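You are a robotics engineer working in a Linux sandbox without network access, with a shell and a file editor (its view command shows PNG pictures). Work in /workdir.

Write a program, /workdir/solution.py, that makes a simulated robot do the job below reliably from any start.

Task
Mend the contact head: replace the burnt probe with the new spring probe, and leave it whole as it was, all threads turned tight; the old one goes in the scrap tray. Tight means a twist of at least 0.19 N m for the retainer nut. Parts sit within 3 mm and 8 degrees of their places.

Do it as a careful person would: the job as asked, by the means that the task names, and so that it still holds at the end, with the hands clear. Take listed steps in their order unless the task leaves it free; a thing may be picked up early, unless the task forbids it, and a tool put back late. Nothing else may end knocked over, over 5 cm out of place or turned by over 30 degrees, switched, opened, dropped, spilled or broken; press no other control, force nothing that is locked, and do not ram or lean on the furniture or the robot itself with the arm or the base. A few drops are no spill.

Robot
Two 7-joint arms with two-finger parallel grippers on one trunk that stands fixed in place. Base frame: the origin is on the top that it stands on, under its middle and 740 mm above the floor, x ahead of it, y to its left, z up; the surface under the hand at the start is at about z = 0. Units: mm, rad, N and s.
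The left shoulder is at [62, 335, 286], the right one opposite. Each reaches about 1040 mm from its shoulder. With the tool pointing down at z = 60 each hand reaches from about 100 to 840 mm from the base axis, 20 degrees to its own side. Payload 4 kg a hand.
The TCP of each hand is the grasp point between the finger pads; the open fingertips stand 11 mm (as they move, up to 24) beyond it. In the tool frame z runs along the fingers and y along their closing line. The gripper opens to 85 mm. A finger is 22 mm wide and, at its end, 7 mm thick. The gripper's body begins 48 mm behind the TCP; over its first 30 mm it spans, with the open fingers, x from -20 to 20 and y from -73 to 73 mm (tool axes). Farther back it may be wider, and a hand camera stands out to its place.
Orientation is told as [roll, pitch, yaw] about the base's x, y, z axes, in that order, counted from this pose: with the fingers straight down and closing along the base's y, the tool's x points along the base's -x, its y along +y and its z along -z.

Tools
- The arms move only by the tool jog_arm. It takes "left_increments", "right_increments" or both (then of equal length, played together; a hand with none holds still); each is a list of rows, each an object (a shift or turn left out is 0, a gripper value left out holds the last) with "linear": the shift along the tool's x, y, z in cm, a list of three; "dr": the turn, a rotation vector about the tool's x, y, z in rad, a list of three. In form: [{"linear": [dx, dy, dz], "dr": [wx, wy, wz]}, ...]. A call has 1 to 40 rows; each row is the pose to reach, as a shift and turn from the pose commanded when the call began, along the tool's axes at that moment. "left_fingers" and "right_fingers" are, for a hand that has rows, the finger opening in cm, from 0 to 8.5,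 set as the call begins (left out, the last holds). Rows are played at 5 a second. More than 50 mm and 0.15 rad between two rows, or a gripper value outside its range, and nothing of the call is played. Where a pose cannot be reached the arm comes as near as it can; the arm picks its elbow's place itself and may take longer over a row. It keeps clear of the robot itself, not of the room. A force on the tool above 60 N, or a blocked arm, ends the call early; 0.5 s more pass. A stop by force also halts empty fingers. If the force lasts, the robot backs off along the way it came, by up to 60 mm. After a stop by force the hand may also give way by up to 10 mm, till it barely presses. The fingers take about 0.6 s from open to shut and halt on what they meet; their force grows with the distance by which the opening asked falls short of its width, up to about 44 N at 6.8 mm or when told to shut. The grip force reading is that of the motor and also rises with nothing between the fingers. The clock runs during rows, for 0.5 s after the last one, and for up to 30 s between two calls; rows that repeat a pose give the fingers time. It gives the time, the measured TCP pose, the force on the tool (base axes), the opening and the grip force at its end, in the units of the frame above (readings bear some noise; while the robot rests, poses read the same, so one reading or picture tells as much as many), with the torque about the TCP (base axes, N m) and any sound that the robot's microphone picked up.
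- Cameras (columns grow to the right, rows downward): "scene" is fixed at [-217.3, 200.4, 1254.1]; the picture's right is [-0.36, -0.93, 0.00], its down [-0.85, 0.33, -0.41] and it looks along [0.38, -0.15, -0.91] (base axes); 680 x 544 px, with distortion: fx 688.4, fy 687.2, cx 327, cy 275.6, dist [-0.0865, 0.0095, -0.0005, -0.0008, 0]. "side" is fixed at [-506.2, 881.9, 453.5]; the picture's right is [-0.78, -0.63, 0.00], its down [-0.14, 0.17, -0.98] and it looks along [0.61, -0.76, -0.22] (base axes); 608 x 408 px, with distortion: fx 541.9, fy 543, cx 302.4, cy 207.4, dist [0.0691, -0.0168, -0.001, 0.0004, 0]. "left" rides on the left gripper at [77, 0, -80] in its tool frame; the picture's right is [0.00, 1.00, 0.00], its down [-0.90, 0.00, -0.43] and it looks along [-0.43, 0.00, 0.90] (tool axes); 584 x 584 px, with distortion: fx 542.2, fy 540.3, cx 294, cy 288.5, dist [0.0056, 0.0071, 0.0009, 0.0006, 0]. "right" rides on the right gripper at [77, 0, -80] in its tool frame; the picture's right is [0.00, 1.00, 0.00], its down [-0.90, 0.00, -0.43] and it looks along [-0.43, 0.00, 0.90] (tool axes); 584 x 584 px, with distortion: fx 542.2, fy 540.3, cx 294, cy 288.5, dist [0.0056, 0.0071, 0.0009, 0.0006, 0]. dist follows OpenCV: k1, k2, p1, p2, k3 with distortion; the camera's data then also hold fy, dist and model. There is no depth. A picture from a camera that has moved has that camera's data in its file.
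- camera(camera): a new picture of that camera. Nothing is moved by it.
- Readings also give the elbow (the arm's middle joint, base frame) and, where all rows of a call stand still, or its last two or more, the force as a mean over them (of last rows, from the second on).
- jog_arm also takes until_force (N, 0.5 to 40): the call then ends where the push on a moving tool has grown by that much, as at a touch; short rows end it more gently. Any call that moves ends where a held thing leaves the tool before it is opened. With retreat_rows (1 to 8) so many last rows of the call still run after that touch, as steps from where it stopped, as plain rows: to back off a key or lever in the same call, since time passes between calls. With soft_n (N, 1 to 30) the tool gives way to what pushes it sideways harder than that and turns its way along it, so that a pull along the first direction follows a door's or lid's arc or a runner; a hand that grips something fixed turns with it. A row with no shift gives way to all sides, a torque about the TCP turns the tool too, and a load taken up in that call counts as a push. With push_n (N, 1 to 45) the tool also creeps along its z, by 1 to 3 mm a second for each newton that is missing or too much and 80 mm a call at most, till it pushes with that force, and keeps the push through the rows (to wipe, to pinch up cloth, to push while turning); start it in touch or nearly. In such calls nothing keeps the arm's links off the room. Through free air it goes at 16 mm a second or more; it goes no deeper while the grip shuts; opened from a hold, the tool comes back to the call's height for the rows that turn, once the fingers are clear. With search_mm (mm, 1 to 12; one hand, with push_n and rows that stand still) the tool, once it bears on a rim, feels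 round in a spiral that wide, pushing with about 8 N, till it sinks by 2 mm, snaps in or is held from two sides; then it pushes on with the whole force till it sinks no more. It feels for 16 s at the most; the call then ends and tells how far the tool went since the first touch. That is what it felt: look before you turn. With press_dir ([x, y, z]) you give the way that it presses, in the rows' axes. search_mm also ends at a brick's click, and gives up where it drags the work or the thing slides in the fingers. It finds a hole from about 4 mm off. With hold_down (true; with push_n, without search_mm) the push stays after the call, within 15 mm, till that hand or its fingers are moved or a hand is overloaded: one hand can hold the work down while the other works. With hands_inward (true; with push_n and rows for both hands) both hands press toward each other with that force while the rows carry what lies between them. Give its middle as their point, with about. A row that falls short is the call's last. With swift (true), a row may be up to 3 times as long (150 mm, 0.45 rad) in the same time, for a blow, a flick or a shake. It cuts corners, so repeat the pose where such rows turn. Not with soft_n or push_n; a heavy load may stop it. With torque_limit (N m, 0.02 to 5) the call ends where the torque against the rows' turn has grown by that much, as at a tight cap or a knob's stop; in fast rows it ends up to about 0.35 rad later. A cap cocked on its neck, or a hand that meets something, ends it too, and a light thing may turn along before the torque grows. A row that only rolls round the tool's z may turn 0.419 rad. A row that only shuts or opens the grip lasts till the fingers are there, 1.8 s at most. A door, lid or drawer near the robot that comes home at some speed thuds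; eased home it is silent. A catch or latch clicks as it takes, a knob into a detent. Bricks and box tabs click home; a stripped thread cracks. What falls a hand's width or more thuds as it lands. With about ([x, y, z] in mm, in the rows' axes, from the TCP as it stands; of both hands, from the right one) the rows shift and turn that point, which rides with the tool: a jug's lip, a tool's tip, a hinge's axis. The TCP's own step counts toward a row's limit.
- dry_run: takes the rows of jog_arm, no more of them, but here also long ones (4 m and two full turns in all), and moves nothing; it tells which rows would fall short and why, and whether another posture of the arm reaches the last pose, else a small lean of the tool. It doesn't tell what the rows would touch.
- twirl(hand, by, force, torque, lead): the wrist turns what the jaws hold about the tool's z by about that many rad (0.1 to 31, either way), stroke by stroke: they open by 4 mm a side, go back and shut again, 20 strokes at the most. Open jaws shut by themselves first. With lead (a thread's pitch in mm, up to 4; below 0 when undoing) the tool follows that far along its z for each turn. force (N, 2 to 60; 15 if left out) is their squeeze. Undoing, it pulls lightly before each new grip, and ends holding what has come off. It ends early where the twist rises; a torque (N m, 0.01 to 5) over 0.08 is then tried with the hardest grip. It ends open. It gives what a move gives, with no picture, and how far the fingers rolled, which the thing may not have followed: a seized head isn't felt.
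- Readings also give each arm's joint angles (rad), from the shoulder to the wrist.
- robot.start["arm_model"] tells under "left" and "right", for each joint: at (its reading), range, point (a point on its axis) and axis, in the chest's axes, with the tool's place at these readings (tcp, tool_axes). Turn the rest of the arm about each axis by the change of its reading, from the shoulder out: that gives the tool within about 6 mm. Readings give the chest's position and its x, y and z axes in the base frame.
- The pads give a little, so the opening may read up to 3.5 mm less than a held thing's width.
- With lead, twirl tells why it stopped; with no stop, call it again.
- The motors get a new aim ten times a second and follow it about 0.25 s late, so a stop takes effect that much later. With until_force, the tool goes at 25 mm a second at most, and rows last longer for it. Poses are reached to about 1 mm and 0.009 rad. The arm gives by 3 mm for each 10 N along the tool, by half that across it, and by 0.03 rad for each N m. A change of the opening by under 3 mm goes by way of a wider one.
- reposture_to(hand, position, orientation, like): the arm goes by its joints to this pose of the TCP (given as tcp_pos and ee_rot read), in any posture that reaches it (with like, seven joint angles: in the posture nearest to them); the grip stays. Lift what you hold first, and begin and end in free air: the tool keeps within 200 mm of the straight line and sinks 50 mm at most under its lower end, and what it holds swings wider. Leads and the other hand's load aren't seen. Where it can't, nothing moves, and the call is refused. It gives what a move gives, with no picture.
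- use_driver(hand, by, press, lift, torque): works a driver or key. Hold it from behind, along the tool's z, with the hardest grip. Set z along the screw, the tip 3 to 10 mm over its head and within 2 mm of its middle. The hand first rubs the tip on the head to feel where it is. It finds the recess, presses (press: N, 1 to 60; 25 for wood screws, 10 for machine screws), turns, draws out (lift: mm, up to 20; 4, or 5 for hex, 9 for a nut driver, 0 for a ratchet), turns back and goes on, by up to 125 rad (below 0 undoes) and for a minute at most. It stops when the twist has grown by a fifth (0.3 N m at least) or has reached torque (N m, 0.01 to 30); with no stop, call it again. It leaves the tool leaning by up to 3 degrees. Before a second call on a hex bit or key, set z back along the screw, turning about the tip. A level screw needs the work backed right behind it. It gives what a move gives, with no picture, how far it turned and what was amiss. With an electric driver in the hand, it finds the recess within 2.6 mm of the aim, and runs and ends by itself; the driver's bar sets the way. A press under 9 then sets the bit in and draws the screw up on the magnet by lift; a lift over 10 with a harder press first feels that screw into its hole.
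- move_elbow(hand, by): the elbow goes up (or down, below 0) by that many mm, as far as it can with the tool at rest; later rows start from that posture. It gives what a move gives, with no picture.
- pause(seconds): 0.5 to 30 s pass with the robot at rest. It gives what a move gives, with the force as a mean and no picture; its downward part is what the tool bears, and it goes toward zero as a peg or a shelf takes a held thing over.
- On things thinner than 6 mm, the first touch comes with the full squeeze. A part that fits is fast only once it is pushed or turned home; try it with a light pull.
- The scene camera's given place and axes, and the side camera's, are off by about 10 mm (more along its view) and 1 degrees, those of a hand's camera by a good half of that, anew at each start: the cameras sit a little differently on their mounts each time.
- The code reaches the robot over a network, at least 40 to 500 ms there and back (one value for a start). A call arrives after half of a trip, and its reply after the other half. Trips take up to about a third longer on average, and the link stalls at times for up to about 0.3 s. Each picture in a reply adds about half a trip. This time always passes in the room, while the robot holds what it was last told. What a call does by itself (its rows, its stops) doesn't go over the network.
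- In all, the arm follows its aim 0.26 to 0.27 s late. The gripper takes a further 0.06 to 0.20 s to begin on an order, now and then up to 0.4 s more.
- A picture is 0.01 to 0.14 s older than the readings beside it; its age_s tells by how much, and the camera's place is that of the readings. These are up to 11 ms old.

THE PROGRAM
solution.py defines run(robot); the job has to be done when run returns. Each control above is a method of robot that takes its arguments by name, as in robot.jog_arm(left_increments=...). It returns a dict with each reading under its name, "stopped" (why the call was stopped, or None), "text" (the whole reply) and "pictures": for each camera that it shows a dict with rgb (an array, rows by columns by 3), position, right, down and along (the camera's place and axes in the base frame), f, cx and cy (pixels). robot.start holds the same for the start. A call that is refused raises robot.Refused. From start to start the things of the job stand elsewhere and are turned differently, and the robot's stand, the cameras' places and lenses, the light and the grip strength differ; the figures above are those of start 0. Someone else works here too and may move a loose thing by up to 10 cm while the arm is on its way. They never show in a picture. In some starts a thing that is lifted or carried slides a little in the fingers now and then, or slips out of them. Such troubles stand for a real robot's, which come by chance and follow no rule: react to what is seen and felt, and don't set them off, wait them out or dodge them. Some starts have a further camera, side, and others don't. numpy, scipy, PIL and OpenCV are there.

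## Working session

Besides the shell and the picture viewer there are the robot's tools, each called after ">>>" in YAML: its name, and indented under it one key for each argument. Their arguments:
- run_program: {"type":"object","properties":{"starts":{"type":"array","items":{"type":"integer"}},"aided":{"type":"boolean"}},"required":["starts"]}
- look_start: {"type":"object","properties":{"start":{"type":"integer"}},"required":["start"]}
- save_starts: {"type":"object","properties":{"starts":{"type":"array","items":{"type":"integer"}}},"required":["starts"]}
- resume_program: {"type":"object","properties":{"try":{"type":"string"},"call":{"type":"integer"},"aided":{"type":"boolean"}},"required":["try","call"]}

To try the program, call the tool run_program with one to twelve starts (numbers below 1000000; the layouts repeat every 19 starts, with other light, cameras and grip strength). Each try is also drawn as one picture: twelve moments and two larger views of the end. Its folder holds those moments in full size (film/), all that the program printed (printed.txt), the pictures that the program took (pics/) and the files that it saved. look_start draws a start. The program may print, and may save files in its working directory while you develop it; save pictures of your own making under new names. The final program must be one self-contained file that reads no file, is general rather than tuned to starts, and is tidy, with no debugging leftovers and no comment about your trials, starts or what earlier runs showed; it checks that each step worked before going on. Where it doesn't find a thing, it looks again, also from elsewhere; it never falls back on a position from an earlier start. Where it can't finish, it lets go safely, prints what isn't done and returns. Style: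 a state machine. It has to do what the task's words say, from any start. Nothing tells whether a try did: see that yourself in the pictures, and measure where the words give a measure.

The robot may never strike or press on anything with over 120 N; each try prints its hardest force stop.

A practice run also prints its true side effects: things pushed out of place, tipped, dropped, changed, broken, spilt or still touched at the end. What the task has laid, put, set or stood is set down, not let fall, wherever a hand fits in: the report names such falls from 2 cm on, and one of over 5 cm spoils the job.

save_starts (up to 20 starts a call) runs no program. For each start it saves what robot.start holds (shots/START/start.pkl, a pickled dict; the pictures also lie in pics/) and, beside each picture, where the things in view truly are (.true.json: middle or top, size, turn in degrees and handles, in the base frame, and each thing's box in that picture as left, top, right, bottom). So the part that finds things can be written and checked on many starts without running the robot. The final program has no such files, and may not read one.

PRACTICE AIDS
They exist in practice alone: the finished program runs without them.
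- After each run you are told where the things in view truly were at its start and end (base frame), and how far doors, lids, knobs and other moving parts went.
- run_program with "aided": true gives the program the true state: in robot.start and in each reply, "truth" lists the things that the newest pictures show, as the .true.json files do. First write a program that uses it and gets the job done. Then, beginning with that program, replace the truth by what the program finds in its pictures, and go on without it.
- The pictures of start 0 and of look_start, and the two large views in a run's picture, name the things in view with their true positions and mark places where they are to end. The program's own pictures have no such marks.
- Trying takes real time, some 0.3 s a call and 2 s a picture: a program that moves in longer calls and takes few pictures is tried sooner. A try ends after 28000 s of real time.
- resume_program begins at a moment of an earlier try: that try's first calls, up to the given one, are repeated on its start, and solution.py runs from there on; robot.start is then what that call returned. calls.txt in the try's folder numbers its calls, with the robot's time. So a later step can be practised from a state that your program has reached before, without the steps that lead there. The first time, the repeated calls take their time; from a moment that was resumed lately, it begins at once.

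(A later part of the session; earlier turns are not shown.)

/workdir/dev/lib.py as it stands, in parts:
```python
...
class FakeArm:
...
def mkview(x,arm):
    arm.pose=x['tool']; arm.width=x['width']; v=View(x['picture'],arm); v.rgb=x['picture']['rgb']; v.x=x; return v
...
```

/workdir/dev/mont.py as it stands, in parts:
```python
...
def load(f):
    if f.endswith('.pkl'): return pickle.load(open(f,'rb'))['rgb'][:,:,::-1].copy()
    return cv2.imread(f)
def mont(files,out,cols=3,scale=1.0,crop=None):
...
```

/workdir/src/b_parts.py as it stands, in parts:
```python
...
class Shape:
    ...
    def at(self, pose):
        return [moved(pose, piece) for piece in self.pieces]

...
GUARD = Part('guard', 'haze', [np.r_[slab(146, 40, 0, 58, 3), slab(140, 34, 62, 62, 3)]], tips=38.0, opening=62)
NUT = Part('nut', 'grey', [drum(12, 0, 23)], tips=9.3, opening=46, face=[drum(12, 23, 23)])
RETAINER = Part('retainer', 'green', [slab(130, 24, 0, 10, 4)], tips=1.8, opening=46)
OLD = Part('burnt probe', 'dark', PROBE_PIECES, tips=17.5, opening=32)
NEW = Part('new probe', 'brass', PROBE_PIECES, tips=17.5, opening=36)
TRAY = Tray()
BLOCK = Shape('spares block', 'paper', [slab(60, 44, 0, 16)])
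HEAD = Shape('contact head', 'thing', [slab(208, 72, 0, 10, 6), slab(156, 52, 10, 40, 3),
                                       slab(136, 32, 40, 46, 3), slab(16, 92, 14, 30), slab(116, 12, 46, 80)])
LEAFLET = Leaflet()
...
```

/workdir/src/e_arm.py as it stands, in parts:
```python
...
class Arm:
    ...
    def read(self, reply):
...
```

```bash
        self.on_head.add(part)

    def fit_new_probe(self):
        self.fit(NEW, (0, np.pi))
        self.leave_on_head()
        brass = self.brassiness()
        if brass[SOCKETS.index(self.socket)] < 0.5 * np.median(brass):
            raise Trouble('the new probe is not in its socket')
        return self.fit_retainer

    def fit_retainer(self):
        self.fit(RETAINER, (0,))
        self.leave_on_head()
        return self.fit_nut

    def fit_nut(self):
        self.fit(NUT, np.arange(12) * np.pi / 6, NUT_ON_STUD)
        return self.tighten_nut

    def tighten_nut(self):
        arm = self.arm
        self.load = None
        self.where[NUT] = self.seat(NUT)
        self.on_head.add(NUT)
        for _ in range(8):
            reply = arm.call('twirl', hand=arm.side, by=31, force=15, lead=PITCH, torque=0.3)
            arm.aim = arm.pose.copy()
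            if 'stopped' in reply['text']:
                break
        arm.fingers(0)
        turned = [arm.aim @ frame(yaw=0.01 * k) for k in range(1, 31)]
        arm.play(turned, torque_limit=0.25)
        for _ in range(3):
            arm.settle()
        arm.fingers(NUT.opening)
        arm.lift(HOVER, 15)
        return self.fit_guard

    def fit_guard(self):
        self.fit(GUARD, (0,))
        self.leave_on_head()
        return self.finish

    def finish(self):
        self.overview(self.where[HEAD][:3, 3])
        return None

    def run(self):
        state = self.find_head
        while state:
            state = state()


def run(robot):
    Job(robot).run()
EOF
cat > dev/hook.py <<'EOF'


# ---- development hook
import pickle, time, traceback, functools
np.set_printoptions(precision=2, suppress=True, linewidth=220)
_log=open('log.txt','w'); _S=dict(t=0,job=None,truth=None,n=0,pics=[])
def L(*a): print('%6.1f'%_S['t'],*a,file=_log,flush=True)
_NAMES={'guard':'probe guard','nut':'retainer nut','retainer':'probe retainer','burnt probe':'burnt probe','new probe':'spring probe','scrap tray':'scrap tray','spares block':'spares block'}
def _true(shape,near=None):
    if not _S['truth'] or shape.name not in _NAMES: return None
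    c=[t for t in _S['truth'] if t['name']==_NAMES[shape.name] and 'foot_top_z' in t]
    if shape is NEW:
        j=_S['job']; h=inverse(j.where[HEAD]); k=[]
        for t in c:
            p=moved(h,t['centre'])
            if abs(p[1])<2 and abs(t['foot_top_z'][0]-32)<2 and any(abs(p[0]-x)<2 and x!=j.socket for x in SOCKETS): continue
            k.append(t)
        c=k
    return c[0] if c else None
def _ts(t): return None if t is None else (t['centre'],t['yaw'],t['tilt'],t['foot_top_z'])
class _R:
    def __init__(s,r): s.r=r; s.start=r.start; s.Refused=r.Refused; _S['truth']=r.start.get('truth')
    def __getattr__(s,name):
        def f(**kw):
            _S['n']+=1
            try: r=getattr(s.r,name)(**kw)
            except s.r.Refused as e: L('REFUSED',name,str(e)[:300]); raise
            if 'time' in r: _S['t']=r['time']
            if name=='camera': _S['truth']=r.get('truth'); _S['pic']=r['pictures'][kw['camera']]
            else:
                h=_S['job'].arm.side
                extra=[l for l in r['text'].split('\n') if l and not l.startswith(('left_','right_','chest','time','left joints','right joints'))]
                opts={k:(v if 'incre' not in k else len(v)) for k,v in kw.items() if k not in('like','orientation','position')}
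                if name!='pause' or extra or abs(r[h+'_moment'][2])>0.1: L('   #%d'%_S['n'],name,opts,r[h+'_tcp_pos'],'w',r[h+'_width'],'F',r[h+'_force'],'Mz',r[h+'_moment'][2],'q',np.array(r[h+'_joint angles'])[[1,2,6]],extra or '')
            return r
        return f
_look=Arm.look
def look(self):
    v=_look(self); j=_S['job']
    _S['pics'].append(dict(n=_S['n'],picture={k:x for k,x in _S['pic'].items() if k!='rgb'},tool=self.pose.copy(),width=self.width,side=self.side,mount=self.mount.copy(),truth=_S['truth'],state=_S.get('state'),
        where={k.name:p.copy() for k,p in j.where.items()},load=j.load and j.load.name,grip=j.grip))
    v.n=_S['n']; L('  look #%d'%_S['n'],self.stance); return v
Arm.look=look
def _wrap(cls,name,after):
    f=getattr(cls,name)
    @functools.wraps(f)
    def g(self,*a,**k):
        t=time.process_time(); r=f(self,*a,**k); after(self,r,*a,**k); return r
    setattr(cls,name,g)
def _ps(p): return None if p is None else np.r_[p[:3,3],np.degrees(yaw_of(p))]
_wrap(Workplace,'confirm',lambda s,r,shape,pose,view,*a,**k:L('  confirm',shape.name,'exp',_ps(pose),'got',_ps(r),'share %.2f'%_S['share'],'TRUE',_ts(_true(shape))))
_wrap(Workplace,'spot',lambda s,r,shape,*a,**k:L('  spot',shape.name,_ps(r),'score %.2f share %.2f'%(_S['score'],_S.get('share',0)),'TRUE',_ts(_true(shape))))
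_wrap(Workplace,'travel',lambda s,r,goal,*a,**k:r or L('  NO WAY',goal))
_wrap(Job,'brassiness',lambda s,r:L('  brass',r))
def _gs(g): return np.r_[g[0,3],g[2,3],np.arctan2(g[0,2],-g[2,2])]
_rg=refine_grip
def refine_grip(part,grip,view,*a,**k):
    g,share=_rg(part,grip,view,*a,**k); t=_true(part); mid=[0,0,part.size[2]/2]
    L('  grip',part.name,'was',_gs(grip),'fit',_gs(g),'share %.2f'%share,'centre was',moved(view.tool@grip,mid),'fit',moved(view.tool@g,mid),'TRUE',_ts(t)); return g,share
_search,_align,_cal=search,align,calibrate
def search(*a,**k):
    r=_search(*a,**k); _S['score']=r[1]; _S['share']=0
    if len(a[1])>2: L('  search',_ps(r[0]),'%.2f'%r[1])
    return r
def align(*a,**k):
    r=_align(*a,**k); _S['share']=r[1]; return r
def calibrate(arm,head,views):
    r=_cal(arm,head,views); L('  calibrate',len(views),_ps(r[0]),'share %.2f'%r[1],arm.mount[:3,3],'TRUE',_ts(_true(RETAINER))); return r
def _state(name):
    f=getattr(Job,name)
    @functools.wraps(f)
    def g(self):
        _S['state']=name; L('STATE',name)
        try: return f(self)
        except Trouble as e: L('TROUBLE',name,e); _S.setdefault('troubles',[]).append('%s: %s'%(name,e)); raise
    setattr(Job,name,g)
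for _n in 'find_head choose_arm survey calibrate_camera remove_guard undo_nut remove_nut remove_retainer find_burnt_probe scrap_burnt_probe fit_new_probe fit_retainer fit_nut tighten_nut fit_guard check_guard finish'.split():
    if hasattr(Job,_n): _state(_n)
def run(robot):
    r=_R(robot); j=Job(r); _S['job']=j
    try: j.run()
    except Exception as e:
        L(traceback.format_exc()); print('EXC',_S.get('state'),repr(e)[:200])
        if j.arm: j.arm.look()
    pickle.dump(_S['pics'],open('pics.pkl','wb'))
    print(_S['t'],_S['n'],_S.get('troubles',''))
EOF
cat > build.sh <<'EOF'
#!/bin/bash
cd /workdir
cat src/?_*.py > solution.py
[ "$1" = dev ] && cat dev/hook.py >> solution.py
python3 -c "import ast;ast.parse(open('/workdir/solution.py').read())" && wc -l solution.py
EOF
chmod +x build.sh; ./build.sh dev
```

```text
1456 solution.py
```

>>> run_program:
  starts: [28,19]
  aided: true

```text
start 28: the program ran to its end; ended at 120 s after 50 calls; force stops 0; side effects: none; picture: runs/011_start28/film.png
truly, at the start (base frame, mm): spring probe middle [418.0, -10.0, 55.0], turned 0.0 degrees; spring probe middle [444.0, -10.0, 55.0], turned 0.0 degrees; spring probe middle [219.0, -92.0, 23.0], turned 57.0 degrees; spring probe middle [522.0, -10.0, 55.0], turned 0.0 degrees; probe retainer middle [470.0, -10.0, 67.0], turned 0.0 degrees; retainer nut middle [470.0, -10.0, 83.0], turned 0.0 degrees; probe guard middle [470.0, -10.0, 71.0], turned 0.0 degrees; burnt probe middle [496.0, -10.0, 55.0], turned 0.0 degrees; scrap tray top [720.0, 10.0, 4.0], turned 0.0 degrees; leaflet middle [445.0, 209.0, 133.0], turned -1.0 degrees; spares block middle [260.0, -10.0, 8.0], turned 0.0 degrees; scrap tray middle [720.0, 10.0,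 15.0], turned 0.0 degrees
truly, at the end (base frame, mm): spring probe middle [418.0, -10.0, 55.0], turned 0.0 degrees; spring probe middle [444.0, -10.0, 55.0], turned 0.0 degrees; spring probe middle [219.0, -92.0, 23.0], turned 57.0 degrees; spring probe middle [522.0, -10.0, 55.0], turned 0.0 degrees; probe retainer middle [470.0, -10.0, 67.0], turned 0.0 degrees; retainer nut middle [470.0, -10.0, 83.0], turned 0.0 degrees; probe guard middle [446.0, -120.0, 20.0], turned -19.0 degrees; burnt probe middle [496.0, -10.0, 55.0], turned 0.0 degrees; scrap tray top [720.0, 10.0, 4.0], turned 0.0 degrees; spares block middle [260.0, -10.0, 8.0], turned 0.0 degrees; scrap tray middle [720.0, 10.0, 15.0], turned 0.0 degrees; leaflet middle [445.0, 209.0, 133.0], turned -1.0 degrees
EXC remove_guard Trouble('the right arm was stopped: stopped in row 12 (right hand): the held thing left the tool; the commanded pose is now the measured one')
119.4 50 ['remove_guard: the right arm was stopped: stopped in row 12 (right hand): the held thing left the tool; the commanded pose is now the measured one']

start 19: the program ran to its end; ended at 859 s after 285 calls; force stops 0; side effects: none; picture: runs/011_start19/film.png
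truly, at the start (base frame, mm): spring probe middle [190.0, 82.0, 55.0], turned -90.0 degrees; spring probe middle [190.0, 56.0, 55.0], turned -90.0 degrees; spring probe middle [254.0, 194.0, 23.0], turned 139.0 degrees; spring probe middle [190.0, -22.0, 55.0], turned -90.0 degrees; probe retainer middle [190.0, 30.0, 67.0], turned -90.0 degrees; retainer nut middle [190.0, 30.0, 83.0], turned -90.0 degrees; probe guard middle [190.0, 30.0, 71.0], turned -90.0 degrees; burnt probe middle [190.0, 4.0, 55.0], turned -90.0 degrees; scrap tray top [210.0, -220.0, 4.0], turned -90.0 degrees; leaflet middle [479.0, 150.0, 133.0], turned -84.0 degrees; scrap tray middle [210.0, -220.0, 15.0], turned -90.0 degrees; spares block middle [190.0, 240.0, 8.0], turned -90.0 degrees
truly, at the end (base frame, mm): spring probe middle [190.0, 82.0, 55.0], turned -90.0 degrees; spring probe middle [190.0, 56.0, 55.0], turned -90.0 degrees; spring probe middle [190.0, 4.0, 55.0], turned 155.0 degrees; spring probe middle [190.0, -22.0, 55.0], turned -90.0 degrees; probe retainer middle [191.0, 30.0, 67.0], turned -90.0 degrees; retainer nut middle [190.0, 30.0, 83.0], turned 44.0 degrees; probe guard middle [318.0, -2.0, 31.0], turned -90.0 degrees; burnt probe middle [210.0, -220.0, 27.0], turned -135.0 degrees; scrap tray top [210.0, -220.0, 4.0], turned -90.0 degrees; scrap tray middle [210.0, -220.0, 15.0], turned -90.0 degrees; leaflet middle [479.0, 150.0, 133.0], turned -84.0 degrees
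EXC fit_guard Trouble('the guard could not be grasped')
858.6 285 ['fit_guard: the guard could not be grasped']
```

```bash
cd /workdir; grep -v "^ *[0-9.]*    #" runs/011_start19/log.txt | cut -c1-250; tail -22 runs/011_start28/log.txt | cut -c1-250
```

```text
   0.0 STATE find_head
   0.0   search [195.    25.     0.    85.94] 0.98
   0.0   search [535.    20.     0.    74.48] 0.49
   0.0   search [430.   -15.     0.   103.13] 0.33
   0.0 STATE choose_arm
  14.6 STATE survey
  18.4   look #7 [183.    -6.2  334.5    1.21   0.44]
  28.9   look #12 [ 202.2  -217.7   334.2     2.35    0.44]
  35.6   look #16 [200.9  213.3  335.3    1.31   0.44]
  35.6   search [189.    31.     0.    89.38] 0.96
  35.6   search [379.   141.     0.   -83.26] 0.91
  35.6   spot scrap tray [ 208.95 -221.96    0.     89.83] score 0.99 share 0.65 TRUE None
  35.6   spot spares block [189.22 239.49   0.    90.4 ] score 1.00 share 0.87 TRUE ([190.0, 240.0, 8.0], -90.0, 0, [0.0, 16.0])
  35.6   spot new probe [253.03 189.69   0.     2.8 ] score 0.61 share 0.86 TRUE ([254.0, 194.0, 23.0], 139.0, 0, [0.0, 46.0])
  35.6 STATE calibrate_camera
  46.5   look #20 [187.9  -35.6  150.6   -1.58  -0.3 ]
  53.2   look #24 [165.9   55.2  194.9   -0.8    0.44]
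  57.5   look #27 [205.6   30.9  143.9   -0.01  -0.  ]
  61.8   look #30 [164.7    8.2  195.     0.78   0.44]
  67.7   look #34 [188.9   48.2  144.     1.56   0.  ]
  73.5   look #38 [211.9    7.9  194.9    2.34   0.44]
  79.2   look #42 [171.8   31.4  143.1    3.13   0.  ]
  84.5   look #46 [141.6  -15.3  151.1   -2.36  -0.3 ]
  84.5   calibrate 11 [190.06  30.01   0.    89.99] share 0.87 [ 81.8    1.01 -86.61] TRUE ([190.0, 30.0, 67.0], -90.0, 0, [62.0, 72.0])
  84.5   search [390.06 150.01   0.   -83.26] 0.91
  84.5   spot scrap tray [ 210.03 -221.69    0.     89.92] score 0.98 share 0.86 TRUE ([210.0, -220.0, 15.0], -90.0, 0, [0.0, 30.0])
  84.5   spot spares block [189.94 241.49   0.    90.17] score 0.99 share 0.85 TRUE ([190.0, 240.0, 8.0], -90.0, 0, [0.0, 16.0])
  84.5   spot new probe [254.56 193.77   0.     2.62] score 0.79 share 0.97 TRUE ([254.0, 194.0, 23.0], 139.0, 0, [0.0, 46.0])
  84.5 STATE remove_guard
 125.6   look #57 [317.7   -1.5  111.1    1.57   0.01]
 125.6   grip guard was [-0.24 61.3   0.  ] fit [-1.24 68.89  0.  ] share 0.82 centre was [317.7   -1.46  80.8 ] fit [317.71  -2.47  73.21] TRUE ([318.0, -1.0, 81.0], -90.0, 0, [50.0, 112.0])
 138.8   look #66 [318.    -1.9  131.4    1.57   0.  ]
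 138.8   confirm guard exp [318.42  -1.65   0.    90.1 ] got [320.24  -0.94   0.    90.  ] share 0.54 TRUE ([318.0, -2.0, 31.0], -90.0, 0, [0.0, 62.0])
 138.8 STATE undo_nut
 333.6 STATE remove_nut
 357.2   look #82 [ 76.2  126.1   81.8    1.91   0.  ]
 357.2   grip nut was [-0.49 32.4   0.  ] fit [ 0.32 32.98  0.04] share 0.81 centre was [ 76.37 125.73  60.9 ] fit [ 75.94 126.93  60.31] TRUE ([76.0, 126.0, 59.0], -71.0, 0, [48.0, 71.0])
 370.4   look #91 [ 78.2 126.6 103.7   1.9   0. ]
 370.4   confirm nut exp [ 78.83 126.13   0.   109.58] got [ 78.52 126.79   0.   106.84] share 0.98 TRUE ([79.0, 126.0, 12.0], -72.0, 0, [0.0, 23.0])
 370.4 STATE remove_retainer
 404.8   look #106 [237.8  351.    77.1    2.35   0.  ]
 404.8   grip retainer was [-0.24 25.7   0.  ] fit [ 0.14 24.55 -0.01] share 0.88 centre was [237.97 350.93  56.4 ] fit [237.75 351.15  57.55] TRUE ([238.0, 351.0, 57.0], -45.0, 0, [51.0, 62.0])
 418.6   look #115 [237.3  350.8   95.1    2.35   0.  ]
 418.6   confirm retainer exp [238.13 351.12   0.   134.85] got [238.07 350.96   0.   134.82] share 1.00 TRUE ([238.0, 351.0, 5.0], -45.0, 0, [0.0, 10.0])
 418.6 STATE find_burnt_probe
 425.2   look #118 [189.9  33.1 145.    0.    0. ]
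 425.2   brass [0.9  0.01 0.93 0.92]
 425.2 STATE scrap_burnt_probe
 433.0   look #121 [ 225.3  -249.4   325.4     2.13    0.44]
 433.0   spot scrap tray [ 209.79 -220.      0.     89.94] score 0.97 share 1.00 TRUE ([210.0, -220.0, 15.0], -90.0, 0, [0.0, 30.0])
 462.7   look #136 [ 211.9  -218.2    97.      0.78   -0.2 ]
 462.7   grip burnt probe was [ 5.24 43.22 -0.2 ] fit [ 6.48 43.36 -0.24] share 1.00 centre was [ 209.42 -220.6    76.59] fit [ 209.62 -220.39   76.2 ] TRUE ([209.0, -221.0, 77.0], -135.0, 0, [54.0, 100.0])
 475.9   look #145 [ 212.3  -217.5   116.1     0.78   -0.2 ]
 475.9   confirm burnt probe exp [ 210.27 -220.49    4.     44.97] got [ 210.05 -219.72    4.     63.09] share 0.88 TRUE ([210.0, -220.0, 27.0], -135.0, 0, [4.0, 50.0])
 475.9 STATE fit_new_probe
 481.4   look #148 [255.5  193.7  110.9    1.31  -0.  ]
 481.4   confirm new probe exp [254.56 193.77   0.     2.62] got [254.16 193.56   0.    -0.66] share 0.95 TRUE ([254.0, 194.0, 23.0], 139.0, 0, [0.0, 46.0])
 489.4   look #153 [254.1  192.7   41.3    1.31  -0.  ]
 489.4   confirm new probe exp [254.16 193.56   0.    -0.66] got [254.36 193.69   0.    -9.16] share 0.98 TRUE ([254.0, 194.0, 23.0], 139.0, 0, [0.0, 46.0])
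 503.6   look #163 [190.9    5.2  140.     1.57  -0.  ]
 503.6   grip new probe was [-0.65 41.4  -0.  ] fit [ 0.54 41.93 -0.05] share 0.96 centre was [190.98   4.41 121.6 ] fit [190.98   4.55 121.05] TRUE ([191.0, 4.0, 122.0], 155.0, 0, [99.0, 145.0])
 530.4   look #176 [188.9  31.3 143.7  -0.   -0. ]
 530.4   brass [0.88 0.96 0.91 0.94]
 530.4 STATE fit_retainer
 537.1   look #179 [237.7  349.8   94.9    2.35  -0.  ]
 537.1   confirm retainer exp [238.07 350.96   0.   134.82] got [238.05 351.13   0.   134.85] share 1.00 TRUE ([238.0, 351.0, 5.0], -45.0, 0, [0.0, 10.0])
 547.6   look #186 [237.6  351.3   26.2    2.35  -0.  ]
 547.6   confirm retainer exp [238.05 351.13   0.   134.85] got [238.04 351.01   0.   134.87] share 1.00 TRUE ([238.0, 351.0, 5.0], -45.0, 0, [0.0, 10.0])
 561.8   look #194 [190.5   31.3  124.1    1.57  -0.  ]
 561.8   grip retainer was [-0.24 26.2  -0.01] fit [-0.36 26.22  0.01] share 0.80 centre was [190.47  30.95 102.9 ] fit [190.47  30.9  102.88] TRUE ([191.0, 31.0, 103.0], -90.0, 0, [98.0, 108.0])
 577.7 STATE fit_nut
 581.2   look #206 [ 77.4  125.2  103.7    1.57   0.  ]
 581.2   confirm nut exp [ 78.52 126.79   0.   106.84] got [ 78.49 127.15   0.   103.84] share 1.00 TRUE ([79.0, 126.0, 12.0], -72.0, 0, [0.0, 23.0])
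 591.6   look #213 [ 78.5  128.4   32.5    1.57   0.  ]
 591.6   confirm nut exp [ 78.49 127.15   0.   103.84] got [ 78.54 127.23   0.   104.39] share 0.97 TRUE ([79.0, 126.0, 12.0], -72.0, 0, [0.0, 23.0])
 605.3   look #223 [191.4   29.2  131.5    1.05  -0.  ]
 605.3   grip nut was [-0.17 33.6  -0.  ] fit [ 1.34 25.45  0.32] share 0.90 centre was [191.29  28.97 109.4 ] fit [193.84  33.45 116.95] TRUE ([191.0, 28.0, 110.0], -98.0, 0, [98.0, 121.0])
 614.4 STATE tighten_nut
 794.1 STATE fit_guard
 801.8   look #244 [320.5   -1.3  131.     1.57   0.  ]
 801.8   confirm guard exp [320.24  -0.94   0.    90.  ] got None share 0.37 TRUE ([318.0, -2.0, 31.0], -90.0, 0, [0.0, 62.0])
 803.0   spot guard None score 0.62 share 0.00 TRUE ([318.0, -2.0, 31.0], -90.0, 0, [0.0, 62.0])
 807.3   look #248 [296.5  -26.3  327.1    0.9    0.44]
 807.3   spot guard [319.85 -46.93   0.    89.81] score 0.52 share 0.53 TRUE ([318.0, -2.0, 31.0], -90.0, 0, [0.0, 62.0])
 812.0   look #251 [320.2  -46.5  129.     1.57   0.  ]
 812.0   confirm guard exp [319.85 -46.93   0.    89.81] got None share 0.34 TRUE ([318.0, -2.0, 31.0], -90.0, 0, [0.0, 62.0])
 813.2   spot guard None score 0.66 share 0.00 TRUE ([318.0, -2.0, 31.0], -90.0, 0, [0.0, 62.0])
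 817.4   look #255 [296.   -71.   326.     0.83   0.44]
 817.4   spot guard [320.16 -44.71   0.    89.78] score 0.63 share 0.46 TRUE ([318.0, -2.0, 31.0], -90.0, 0, [0.0, 62.0])
 822.1   look #258 [318.9  -43.5  131.5    1.57   0.  ]
 822.1   confirm guard exp [320.16 -44.71   0.    89.78] got None share 0.39 TRUE ([318.0, -2.0, 31.0], -90.0, 0, [0.0, 62.0])
 823.3   spot guard None score 0.62 share 0.00 TRUE ([318.0, -2.0, 31.0], -90.0, 0, [0.0, 62.0])
 827.5   look #262 [296.4  -68.   326.9    0.84   0.44]
 827.5   spot guard [320.25 -45.12   0.    90.09] score 0.65 share 0.50 TRUE ([318.0, -2.0, 31.0], -90.0, 0, [0.0, 62.0])
 832.0   look #265 [319.8  -44.3  130.     1.58   0.  ]
 832.0   confirm guard exp [320.25 -45.12   0.    90.09] got None share 0.30 TRUE ([318.0, -2.0, 31.0], -90.0, 0, [0.0, 62.0])
 833.2   spot guard None score 0.63 share 0.00 TRUE ([318.0, -2.0, 31.0], -90.0, 0, [0.0, 62.0])
 837.4   look #269 [295.1  -68.5  326.4    0.84   0.44]
 837.4   spot guard [320.27 -42.24   0.    90.26] score 0.65 share 0.47 TRUE ([318.0, -2.0, 31.0], -90.0, 0, [0.0, 62.0])
 841.8   look #272 [319.3  -41.7  130.2    1.58   0.  ]
 841.8   confirm guard exp [320.27 -42.24   0.    90.26] got None share 0.39 TRUE ([318.0, -2.0, 31.0], -90.0, 0, [0.0, 62.0])
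 843.0   spot guard None score 0.62 share 0.00 TRUE ([318.0, -2.0, 31.0], -90.0, 0, [0.0, 62.0])
 847.1   look #276 [295.2  -66.6  327.4    0.83   0.44]
 847.1   spot guard [320.2  -45.53   0.    89.93] score 0.61 share 0.44 TRUE ([318.0, -2.0, 31.0], -90.0, 0, [0.0, 62.0])
 851.6   look #279 [321.5  -45.5  131.1    1.57   0.  ]
 851.6   confirm guard exp [320.2  -45.53   0.    89.93] got None share 0.36 TRUE ([318.0, -2.0, 31.0], -90.0, 0, [0.0, 62.0])
 852.9   spot guard None score 0.66 share 0.00 TRUE ([318.0, -2.0, 31.0], -90.0, 0, [0.0, 62.0])
 857.0   look #283 [294.9  -68.7  327.2    0.83   0.44]
 857.0   spot guard [320.27 -41.     0.    89.94] score 0.66 share 0.48 TRUE ([318.0, -2.0, 31.0], -90.0, 0, [0.0, 62.0])
 857.0 TROUBLE fit_guard the guard could not be grasped
 857.0 Traceback (most recent call last):
  File "solution.py", line 1451, in run
    try: j.run()
         ~~~~~^^
  File "solution.py", line 1366, in run
    state = state()
  File "solution.py", line 1444, in g
    try: return f(self)
                ~^^^^^^
  File "solution.py", line 1355, in fit_guard
    self.fit(GUARD, (0,))
    ~~~~~~~~^^^^^^^^^^^^^
  File "solution.py", line 1309, in fit
    self.take(part)
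    ~~~~~~~~~^^^^^^
  File "solution.py", line 1155, in take
    self.take_from_bench(part)
    ~~~~~~~~~~~~~~~~~~~~^^^^^^
  File "solution.py", line 987, in take_from_bench
    raise Trouble(f'the {part.name} could not be grasped')
<run_path>.Trouble: the guard could not be grasped

 858.6   look #285 [294.9  -68.7  327.2    0.83   0.44]
    ~~~~~~~~~~~~~^^^^^^^^^^^^^^^^^^^^^^^
  File "solution.py", line 1051, in set_down
    index = self.travel_to_one(raised(stances, 50))
  File "solution.py", line 845, in travel_to_one
    if self.travel(stance, opening):
       ~~~~~~~~~~~^^^^^^^^^^^^^^^^^
  File "solution.py", line 1418, in g
    t=time.process_time(); r=f(self,*a,**k); after(self,r,*a,**k); return r
                             ~^^^^^^^^^^^^^
  File "solution.py", line 830, in travel
    arm.follow([[stance_of(arm.aim), way[0]], way[:CROSSING], way[CROSSING:]],
    ~~~~~~~~~~^^^^^^^^^^^^^^^^^^^^^^^^^^^^^^^^^^^^^^^^^^^^^^^^^^^^^^^^^^^^^^^^
               25 if self.load else 40, opening=opening)
               ^^^^^^^^^^^^^^^^^^^^^^^^^^^^^^^^^^^^^^^^^
  File "solution.py", line 639, in follow
    return self.play(poses or [tool_poses(legs[-1][-1])], **options)
           ~~~~~~~~~^^^^^^^^^^^^^^^^^^^^^^^^^^^^^^^^^^^^^^^^^^^^^^^^
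  File "solution.py", line 622, in play
    raise Trouble(f'the {self.side} arm was stopped: {reply["stopped"]}')
<run_path>.Trouble: the right arm was stopped: stopped in row 12 (right hand): the held thing left the tool; the commanded pose is now the measured one

 119.4   look #50 [ 468.9  -138.6   114.2    -0.     -0.01]
```

```bash
cd /workdir; sed -n '/STATE remove_guard/,/TROUBLE/p' runs/011_start28/log.txt | cut -c1-330; sed -n '/STATE fit_nut/,/STATE fit_guard/p' runs/011_start19/log.txt | grep "  #" | tail -12| cut -c1-330; ls runs/011_start28/pics | tail -3;  python3 dev/mont.py runs/011_start28/pics/050_right.png runs/011_start19/pics/{057,066,244,248,223}_right.png -c 3 -s 1
```

```text
  74.8 STATE remove_guard
  89.6    #39 jog_arm {'right_increments': 27, 'right_fingers': 6.2} [470.2, -9.9, 170.6] w 62.8 F [0.0, -0.8, 0.9] Mz 0.03 q [ 0.68  0.67 -0.3 ] 
  91.3    #40 move_elbow {'hand': 'right', 'by': 200} [470.3, -9.9, 170.8] w 62.8 F [0.8, -0.9, -0.1] Mz 0.01 q [ 0.63  0.33 -0.48] ['right hand out of reach, approached as far as the arm can: row 1']
  96.9    #42 jog_arm {'right_increments': 17, 'until_force': 8} [469.9, -10.8, 100.5] w 62.2 F [0.7, 0.5, -0.7] Mz 0.06 q [ 0.72  0.3  -0.45] 
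  99.6    #44 jog_arm {'right_increments': 1, 'right_fingers': 0.0} [470.1, -10.1, 100.9] w 40.0 F [-0.3, 0.6, -0.6] Mz 0.07 q [ 0.72  0.3  -0.46] 
 105.2    #46 jog_arm {'right_increments': 17, 'until_force': 20} [470.0, -10.6, 159.1] w 40.0 F [0.0, 0.1, -0.7] Mz 0.0 q [ 0.64  0.32 -0.49] ['heard: pop']
 106.8    #47 jog_arm {'right_increments': 4} [470.1, -10.4, 173.4] w 40.0 F [-0.9, -0.1, -1.9] Mz -0.01 q [ 0.62  0.32 -0.49] 
 118.1    #48 jog_arm {'right_increments': 12} [468.7, -138.6, 114.3] w 0.0 F [0.3, 0.6, -1.2] Mz 0.01 q [ 0.57  0.29 -0.23] ['stopped in row 12 (right hand): the held thing left the tool; the commanded pose is now the measured one']
 118.1 TROUBLE remove_guard the right arm was stopped: stopped in row 12 (right hand): the held thing left the tool; the commanded pose is now the measured one
 601.1    #220 jog_arm {'right_increments': 6} [80.1, 126.9, 62.9] w 23.1 F [-0.4, 0.4, 0.0] Mz -0.02 q [ 0.68 -0.23 -0.15] 
 604.1    #221 jog_arm {'right_increments': 10} [191.5, 29.2, 131.6] w 23.1 F [-0.4, -0.2, -1.6] Mz 0.01 q [ 0.42 -0.13 -0.24] 
 607.4    #224 jog_arm {'right_increments': 5} [191.2, 29.4, 121.4] w 23.1 F [1.0, 0.0, -0.7] Mz 0.0 q [ 0.44 -0.12 -0.25] 
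 609.8    #226 jog_arm {'right_increments': 3} [189.7, 30.0, 121.4] w 23.1 F [0.0, 0.7, 0.0] Mz -0.01 q [ 0.44 -0.12 -0.25] 
 613.3    #228 jog_arm {'right_increments': 12, 'until_force': 5} [190.7, 31.0, 112.5] w 23.1 F [2.6, 1.6, 0.0] Mz 0.0 q [ 0.46 -0.12 -0.26] ["stopped in row 8 (right hand): the force on the tool changed by as much as was asked; the commanded pose now lies on the row's line, as far along as the tool got"]
 676.2    #230 twirl {'hand': 'right', 'by': 31, 'force': 15, 'lead': 1.25, 'torque': 0.3} [190.1, 29.8, 109.6] w 35.3 F [-0.2, 0.4, -0.1] Mz 0.0 q [ 0.51  0.67 -3.02] ['fingers rolled: 15.882', 'strokes: 6']
 747.3    #231 twirl {'hand': 'right', 'by': 31, 'force': 15, 'lead': 1.25, 'torque': 0.3} [189.7, 29.9, 107.2] w 35.3 F [0.9, -0.4, -0.9] Mz -0.01 q [ 0.52  0.65 -3.05] ['fingers rolled: 15.708', 'strokes: 6']
 782.4    #232 twirl {'hand': 'right', 'by': 31, 'force': 15, 'lead': 1.25, 'torque': 0.3} [190.1, 30.3, 106.3] w 34.8 F [-0.7, 0.0, -0.2] Mz 0.03 q [ 0.48  0.45 -2.48] ['fingers rolled: 2.443', 'strokes: 4', 'stopped: the twist at the wrist rose to the torque asked for']
 783.7    #233 jog_arm {'right_increments': 1, 'right_fingers': 0.0} [190.1, 30.3, 106.4] w 24.9 F [0.1, -0.2, -0.1] Mz 0.01 q [ 0.48  0.45 -2.48] 
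 786.1    #235 jog_arm {'right_increments': 30, 'torque_limit': 0.25} [190.1, 30.3, 106.4] w 24.9 F [-1.0, -0.9, 1.6] Mz -0.12 q [ 0.48  0.45 -2.49] ['stopped in row 4 (right hand): the torque grew by the amount asked; the commanded pose is now the measured one']
 790.9    #239 jog_arm {'right_increments': 1, 'right_fingers': 4.6} [190.1, 30.3, 106.4] w 45.7 F [-0.1, -0.9, 0.0] Mz 0.02 q [ 0.48  0.45 -2.48] 
 794.1    #241 jog_arm {'right_increments': 7} [190.3, 30.1, 177.3] w 45.7 F [-0.1, -0.1, 0.2] Mz -0.01 q [ 0.36  0.51 -2.57] 
049_right.png
065_right.json
065_right.png[ WARN:0@0.032] global loadsave.cpp:275 findDecoder imread_('runs/011_start28/pics/050_right.png'): can't open/read file: check file path/integrity
Traceback (most recent call last):
  File "/workdir/dev/mont.py", line 22, in <module>
    a=a.parse_args(); mont(a.files,a.o,a.c,a.s,a.crop)
                      ~~~~^^^^^^^^^^^^^^^^^^^^^^^^^^^^
  File "/workdir/dev/mont.py", line 10, in mont
    im=cv2.resize(im,None,fx=scale,fy=scale,interpolation=cv2.INTER_CUBIC if scale>1 else cv2.INTER_AREA)
cv2.error: OpenCV(4.12.0) /io/opencv/modules/imgproc/src/resize.cpp:4208: error: (-215:Assertion failed) !ssize.empty() in function 'resize'
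```

View /workdir/v/m.png

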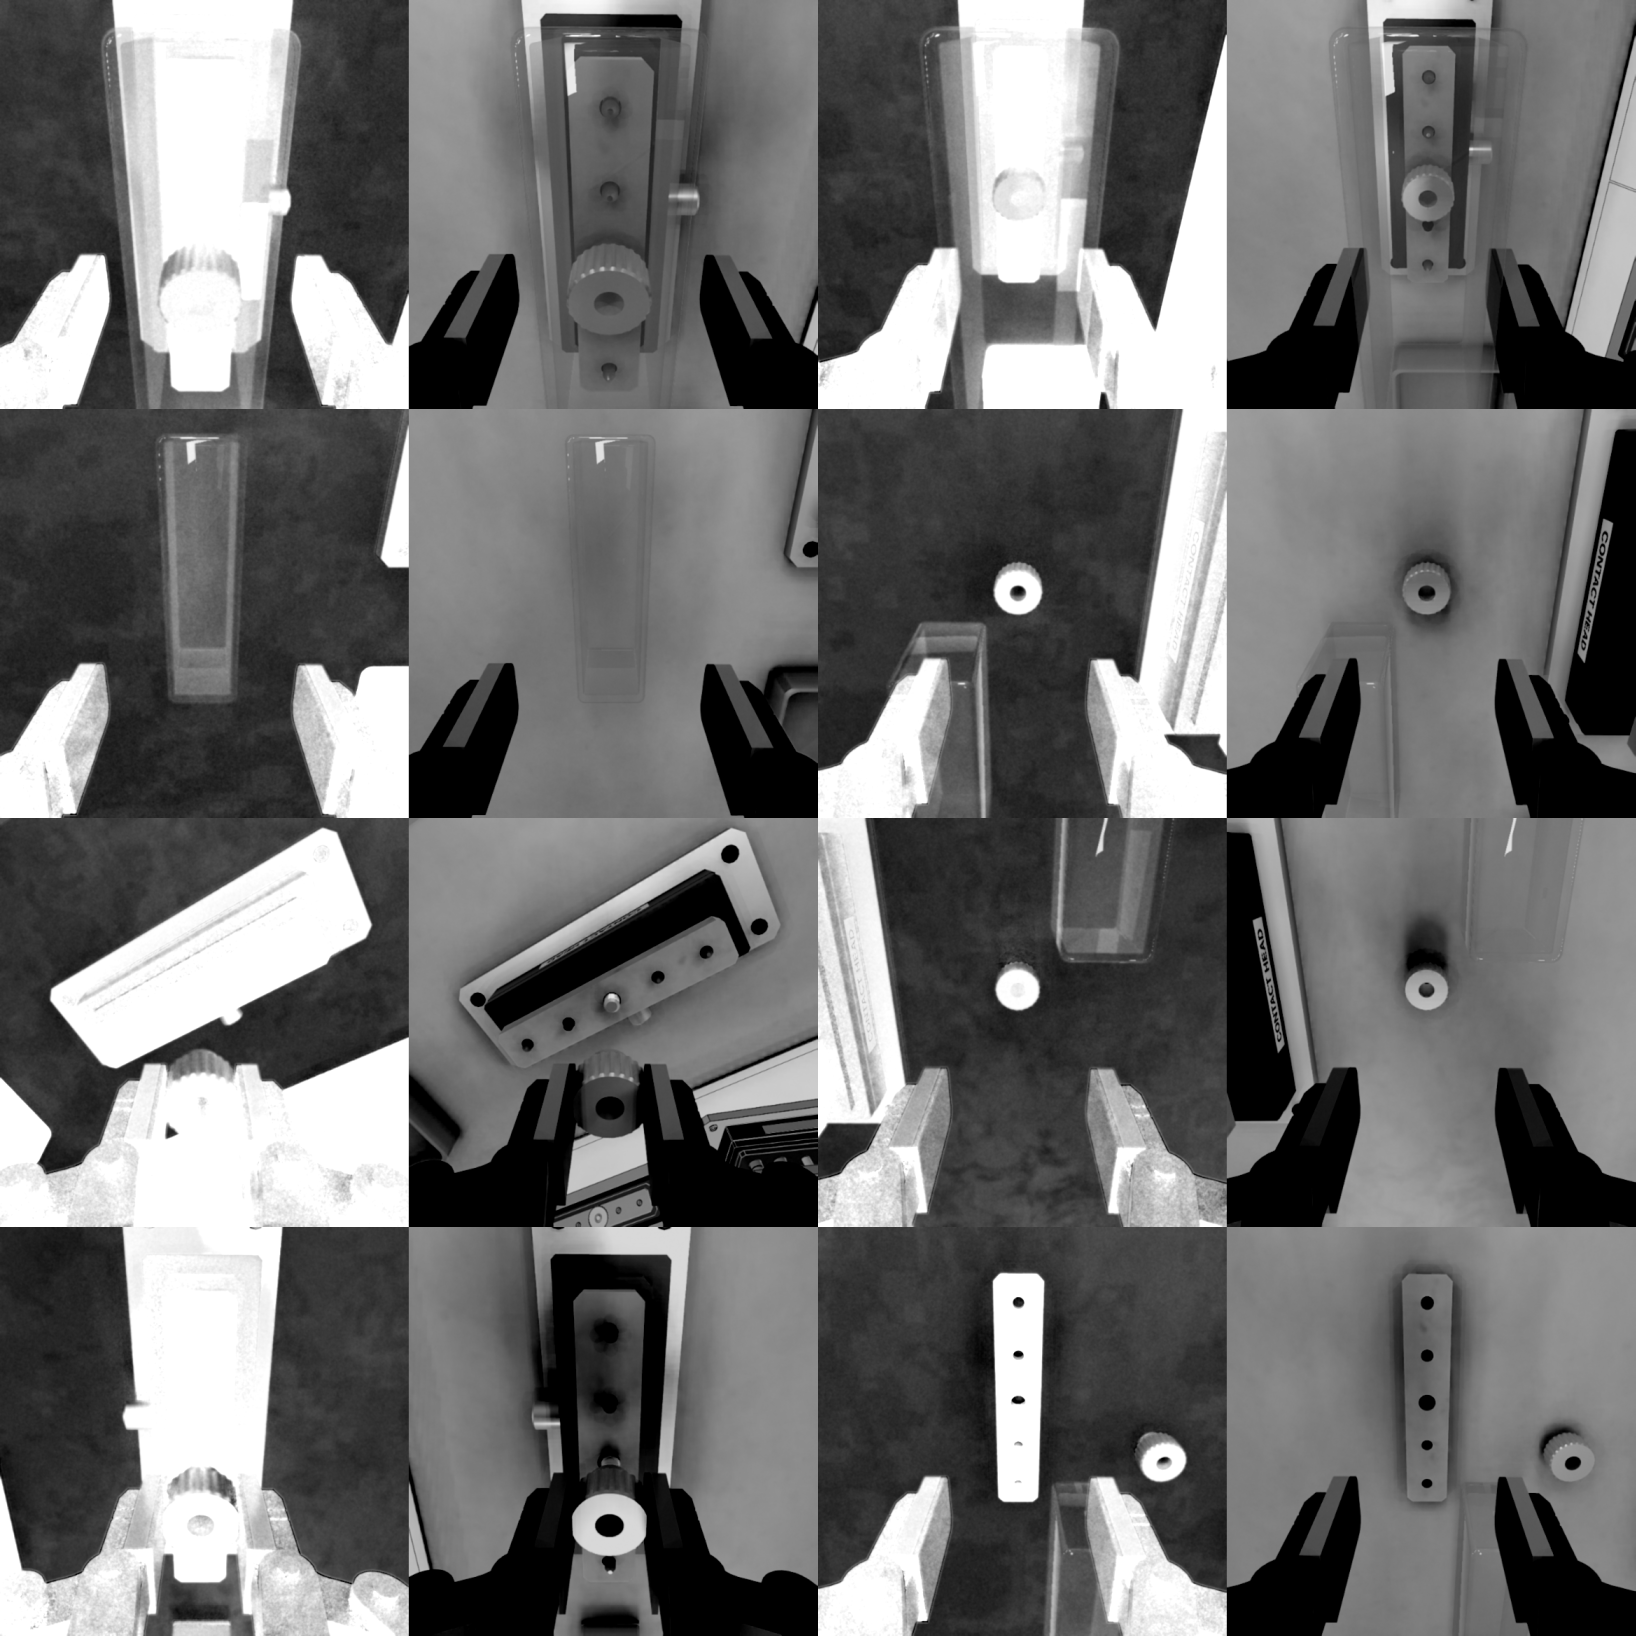

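```bash
cd /workdir; cat >> dev/lib.py <<'EOF'
SHAPES={s.name:s for s in (GUARD,NUT,RETAINER,OLD,NEW,TRAY,BLOCK,HEAD,LEAFLET)}
TNAMES={'guard':'probe guard','nut':'retainer nut','retainer':'probe retainer','burnt probe':'burnt probe','new probe':'spring probe','scrap tray':'scrap tray','spares block':'spares block'}
def runpics(d):
    d=glob.glob('/workdir/runs/'+d)[0]; xs=pickle.load(open(d+'/pics.pkl','rb'))
    fs=[f for f in sorted(glob.glob(d+'/pics/*.png'),key=lambda f:int(os.path.basename(f).split('_')[0])) if not os.path.basename(f).startswith('000') and ('right' in f or 'left' in f)]
    fs=fs[-len(xs):] if len(fs)!=len(xs) else fs
    for x,f in zip(xs,fs): x['file']=f; x['run']=os.path.basename(d)
    return {x['n']:x for x in xs}
def view_of(x,mount=None):
    a=FakeArm(); a.mount=x['mount'] if mount is None else mount
    y=dict(x); y['picture']=dict(x['picture'],rgb=cv2.imread(x['file'])[:,:,::-1].copy()); return mkview(y,a)
def others_of(x,skip): return [p for k,pose in x['where'].items() if k!=skip for p in SHAPES[k].at(pose)]
def gray(a): return (np.clip(a,0,1)*255).astype(np.uint8)[:,:,None].repeat(3,2)
def label(im,t): im=np.ascontiguousarray(im); cv2.putText(im,t,(5,18),0,0.6,(0,0,255),1); return im
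EOF
cat > dev/show.py <<'EOF'
exec(open('/workdir/dev/lib.py').read())
ims=[]; cols=4; sc=0.8
for a in sys.argv[1:]:
    if a.startswith('c='): cols=int(a[2:]); continue
    if a.startswith('s='): sc=float(a[2:]); continue
    d,ns=a.split(':'); P=runpics(d)
    for n in ns.split(','):
        w=n.endswith('w'); n=int(n.rstrip('w')); x=P[n] if n>=0 else list(P.values())[n]
        ims.append(label(gray(view_of(x).warm.astype(float)*5+0.2) if w else cv2.imread(x['file']),'%s #%d %s'%(x['run'],x['n'],x['state'])))
mont.mont(ims,'/workdir/v/m.png',cols,sc)
EOF
python3 dev/show.py 011_start28:50,50w 011_start19:57,57w,66,66w,248,248w
```

```text
(no output)
```

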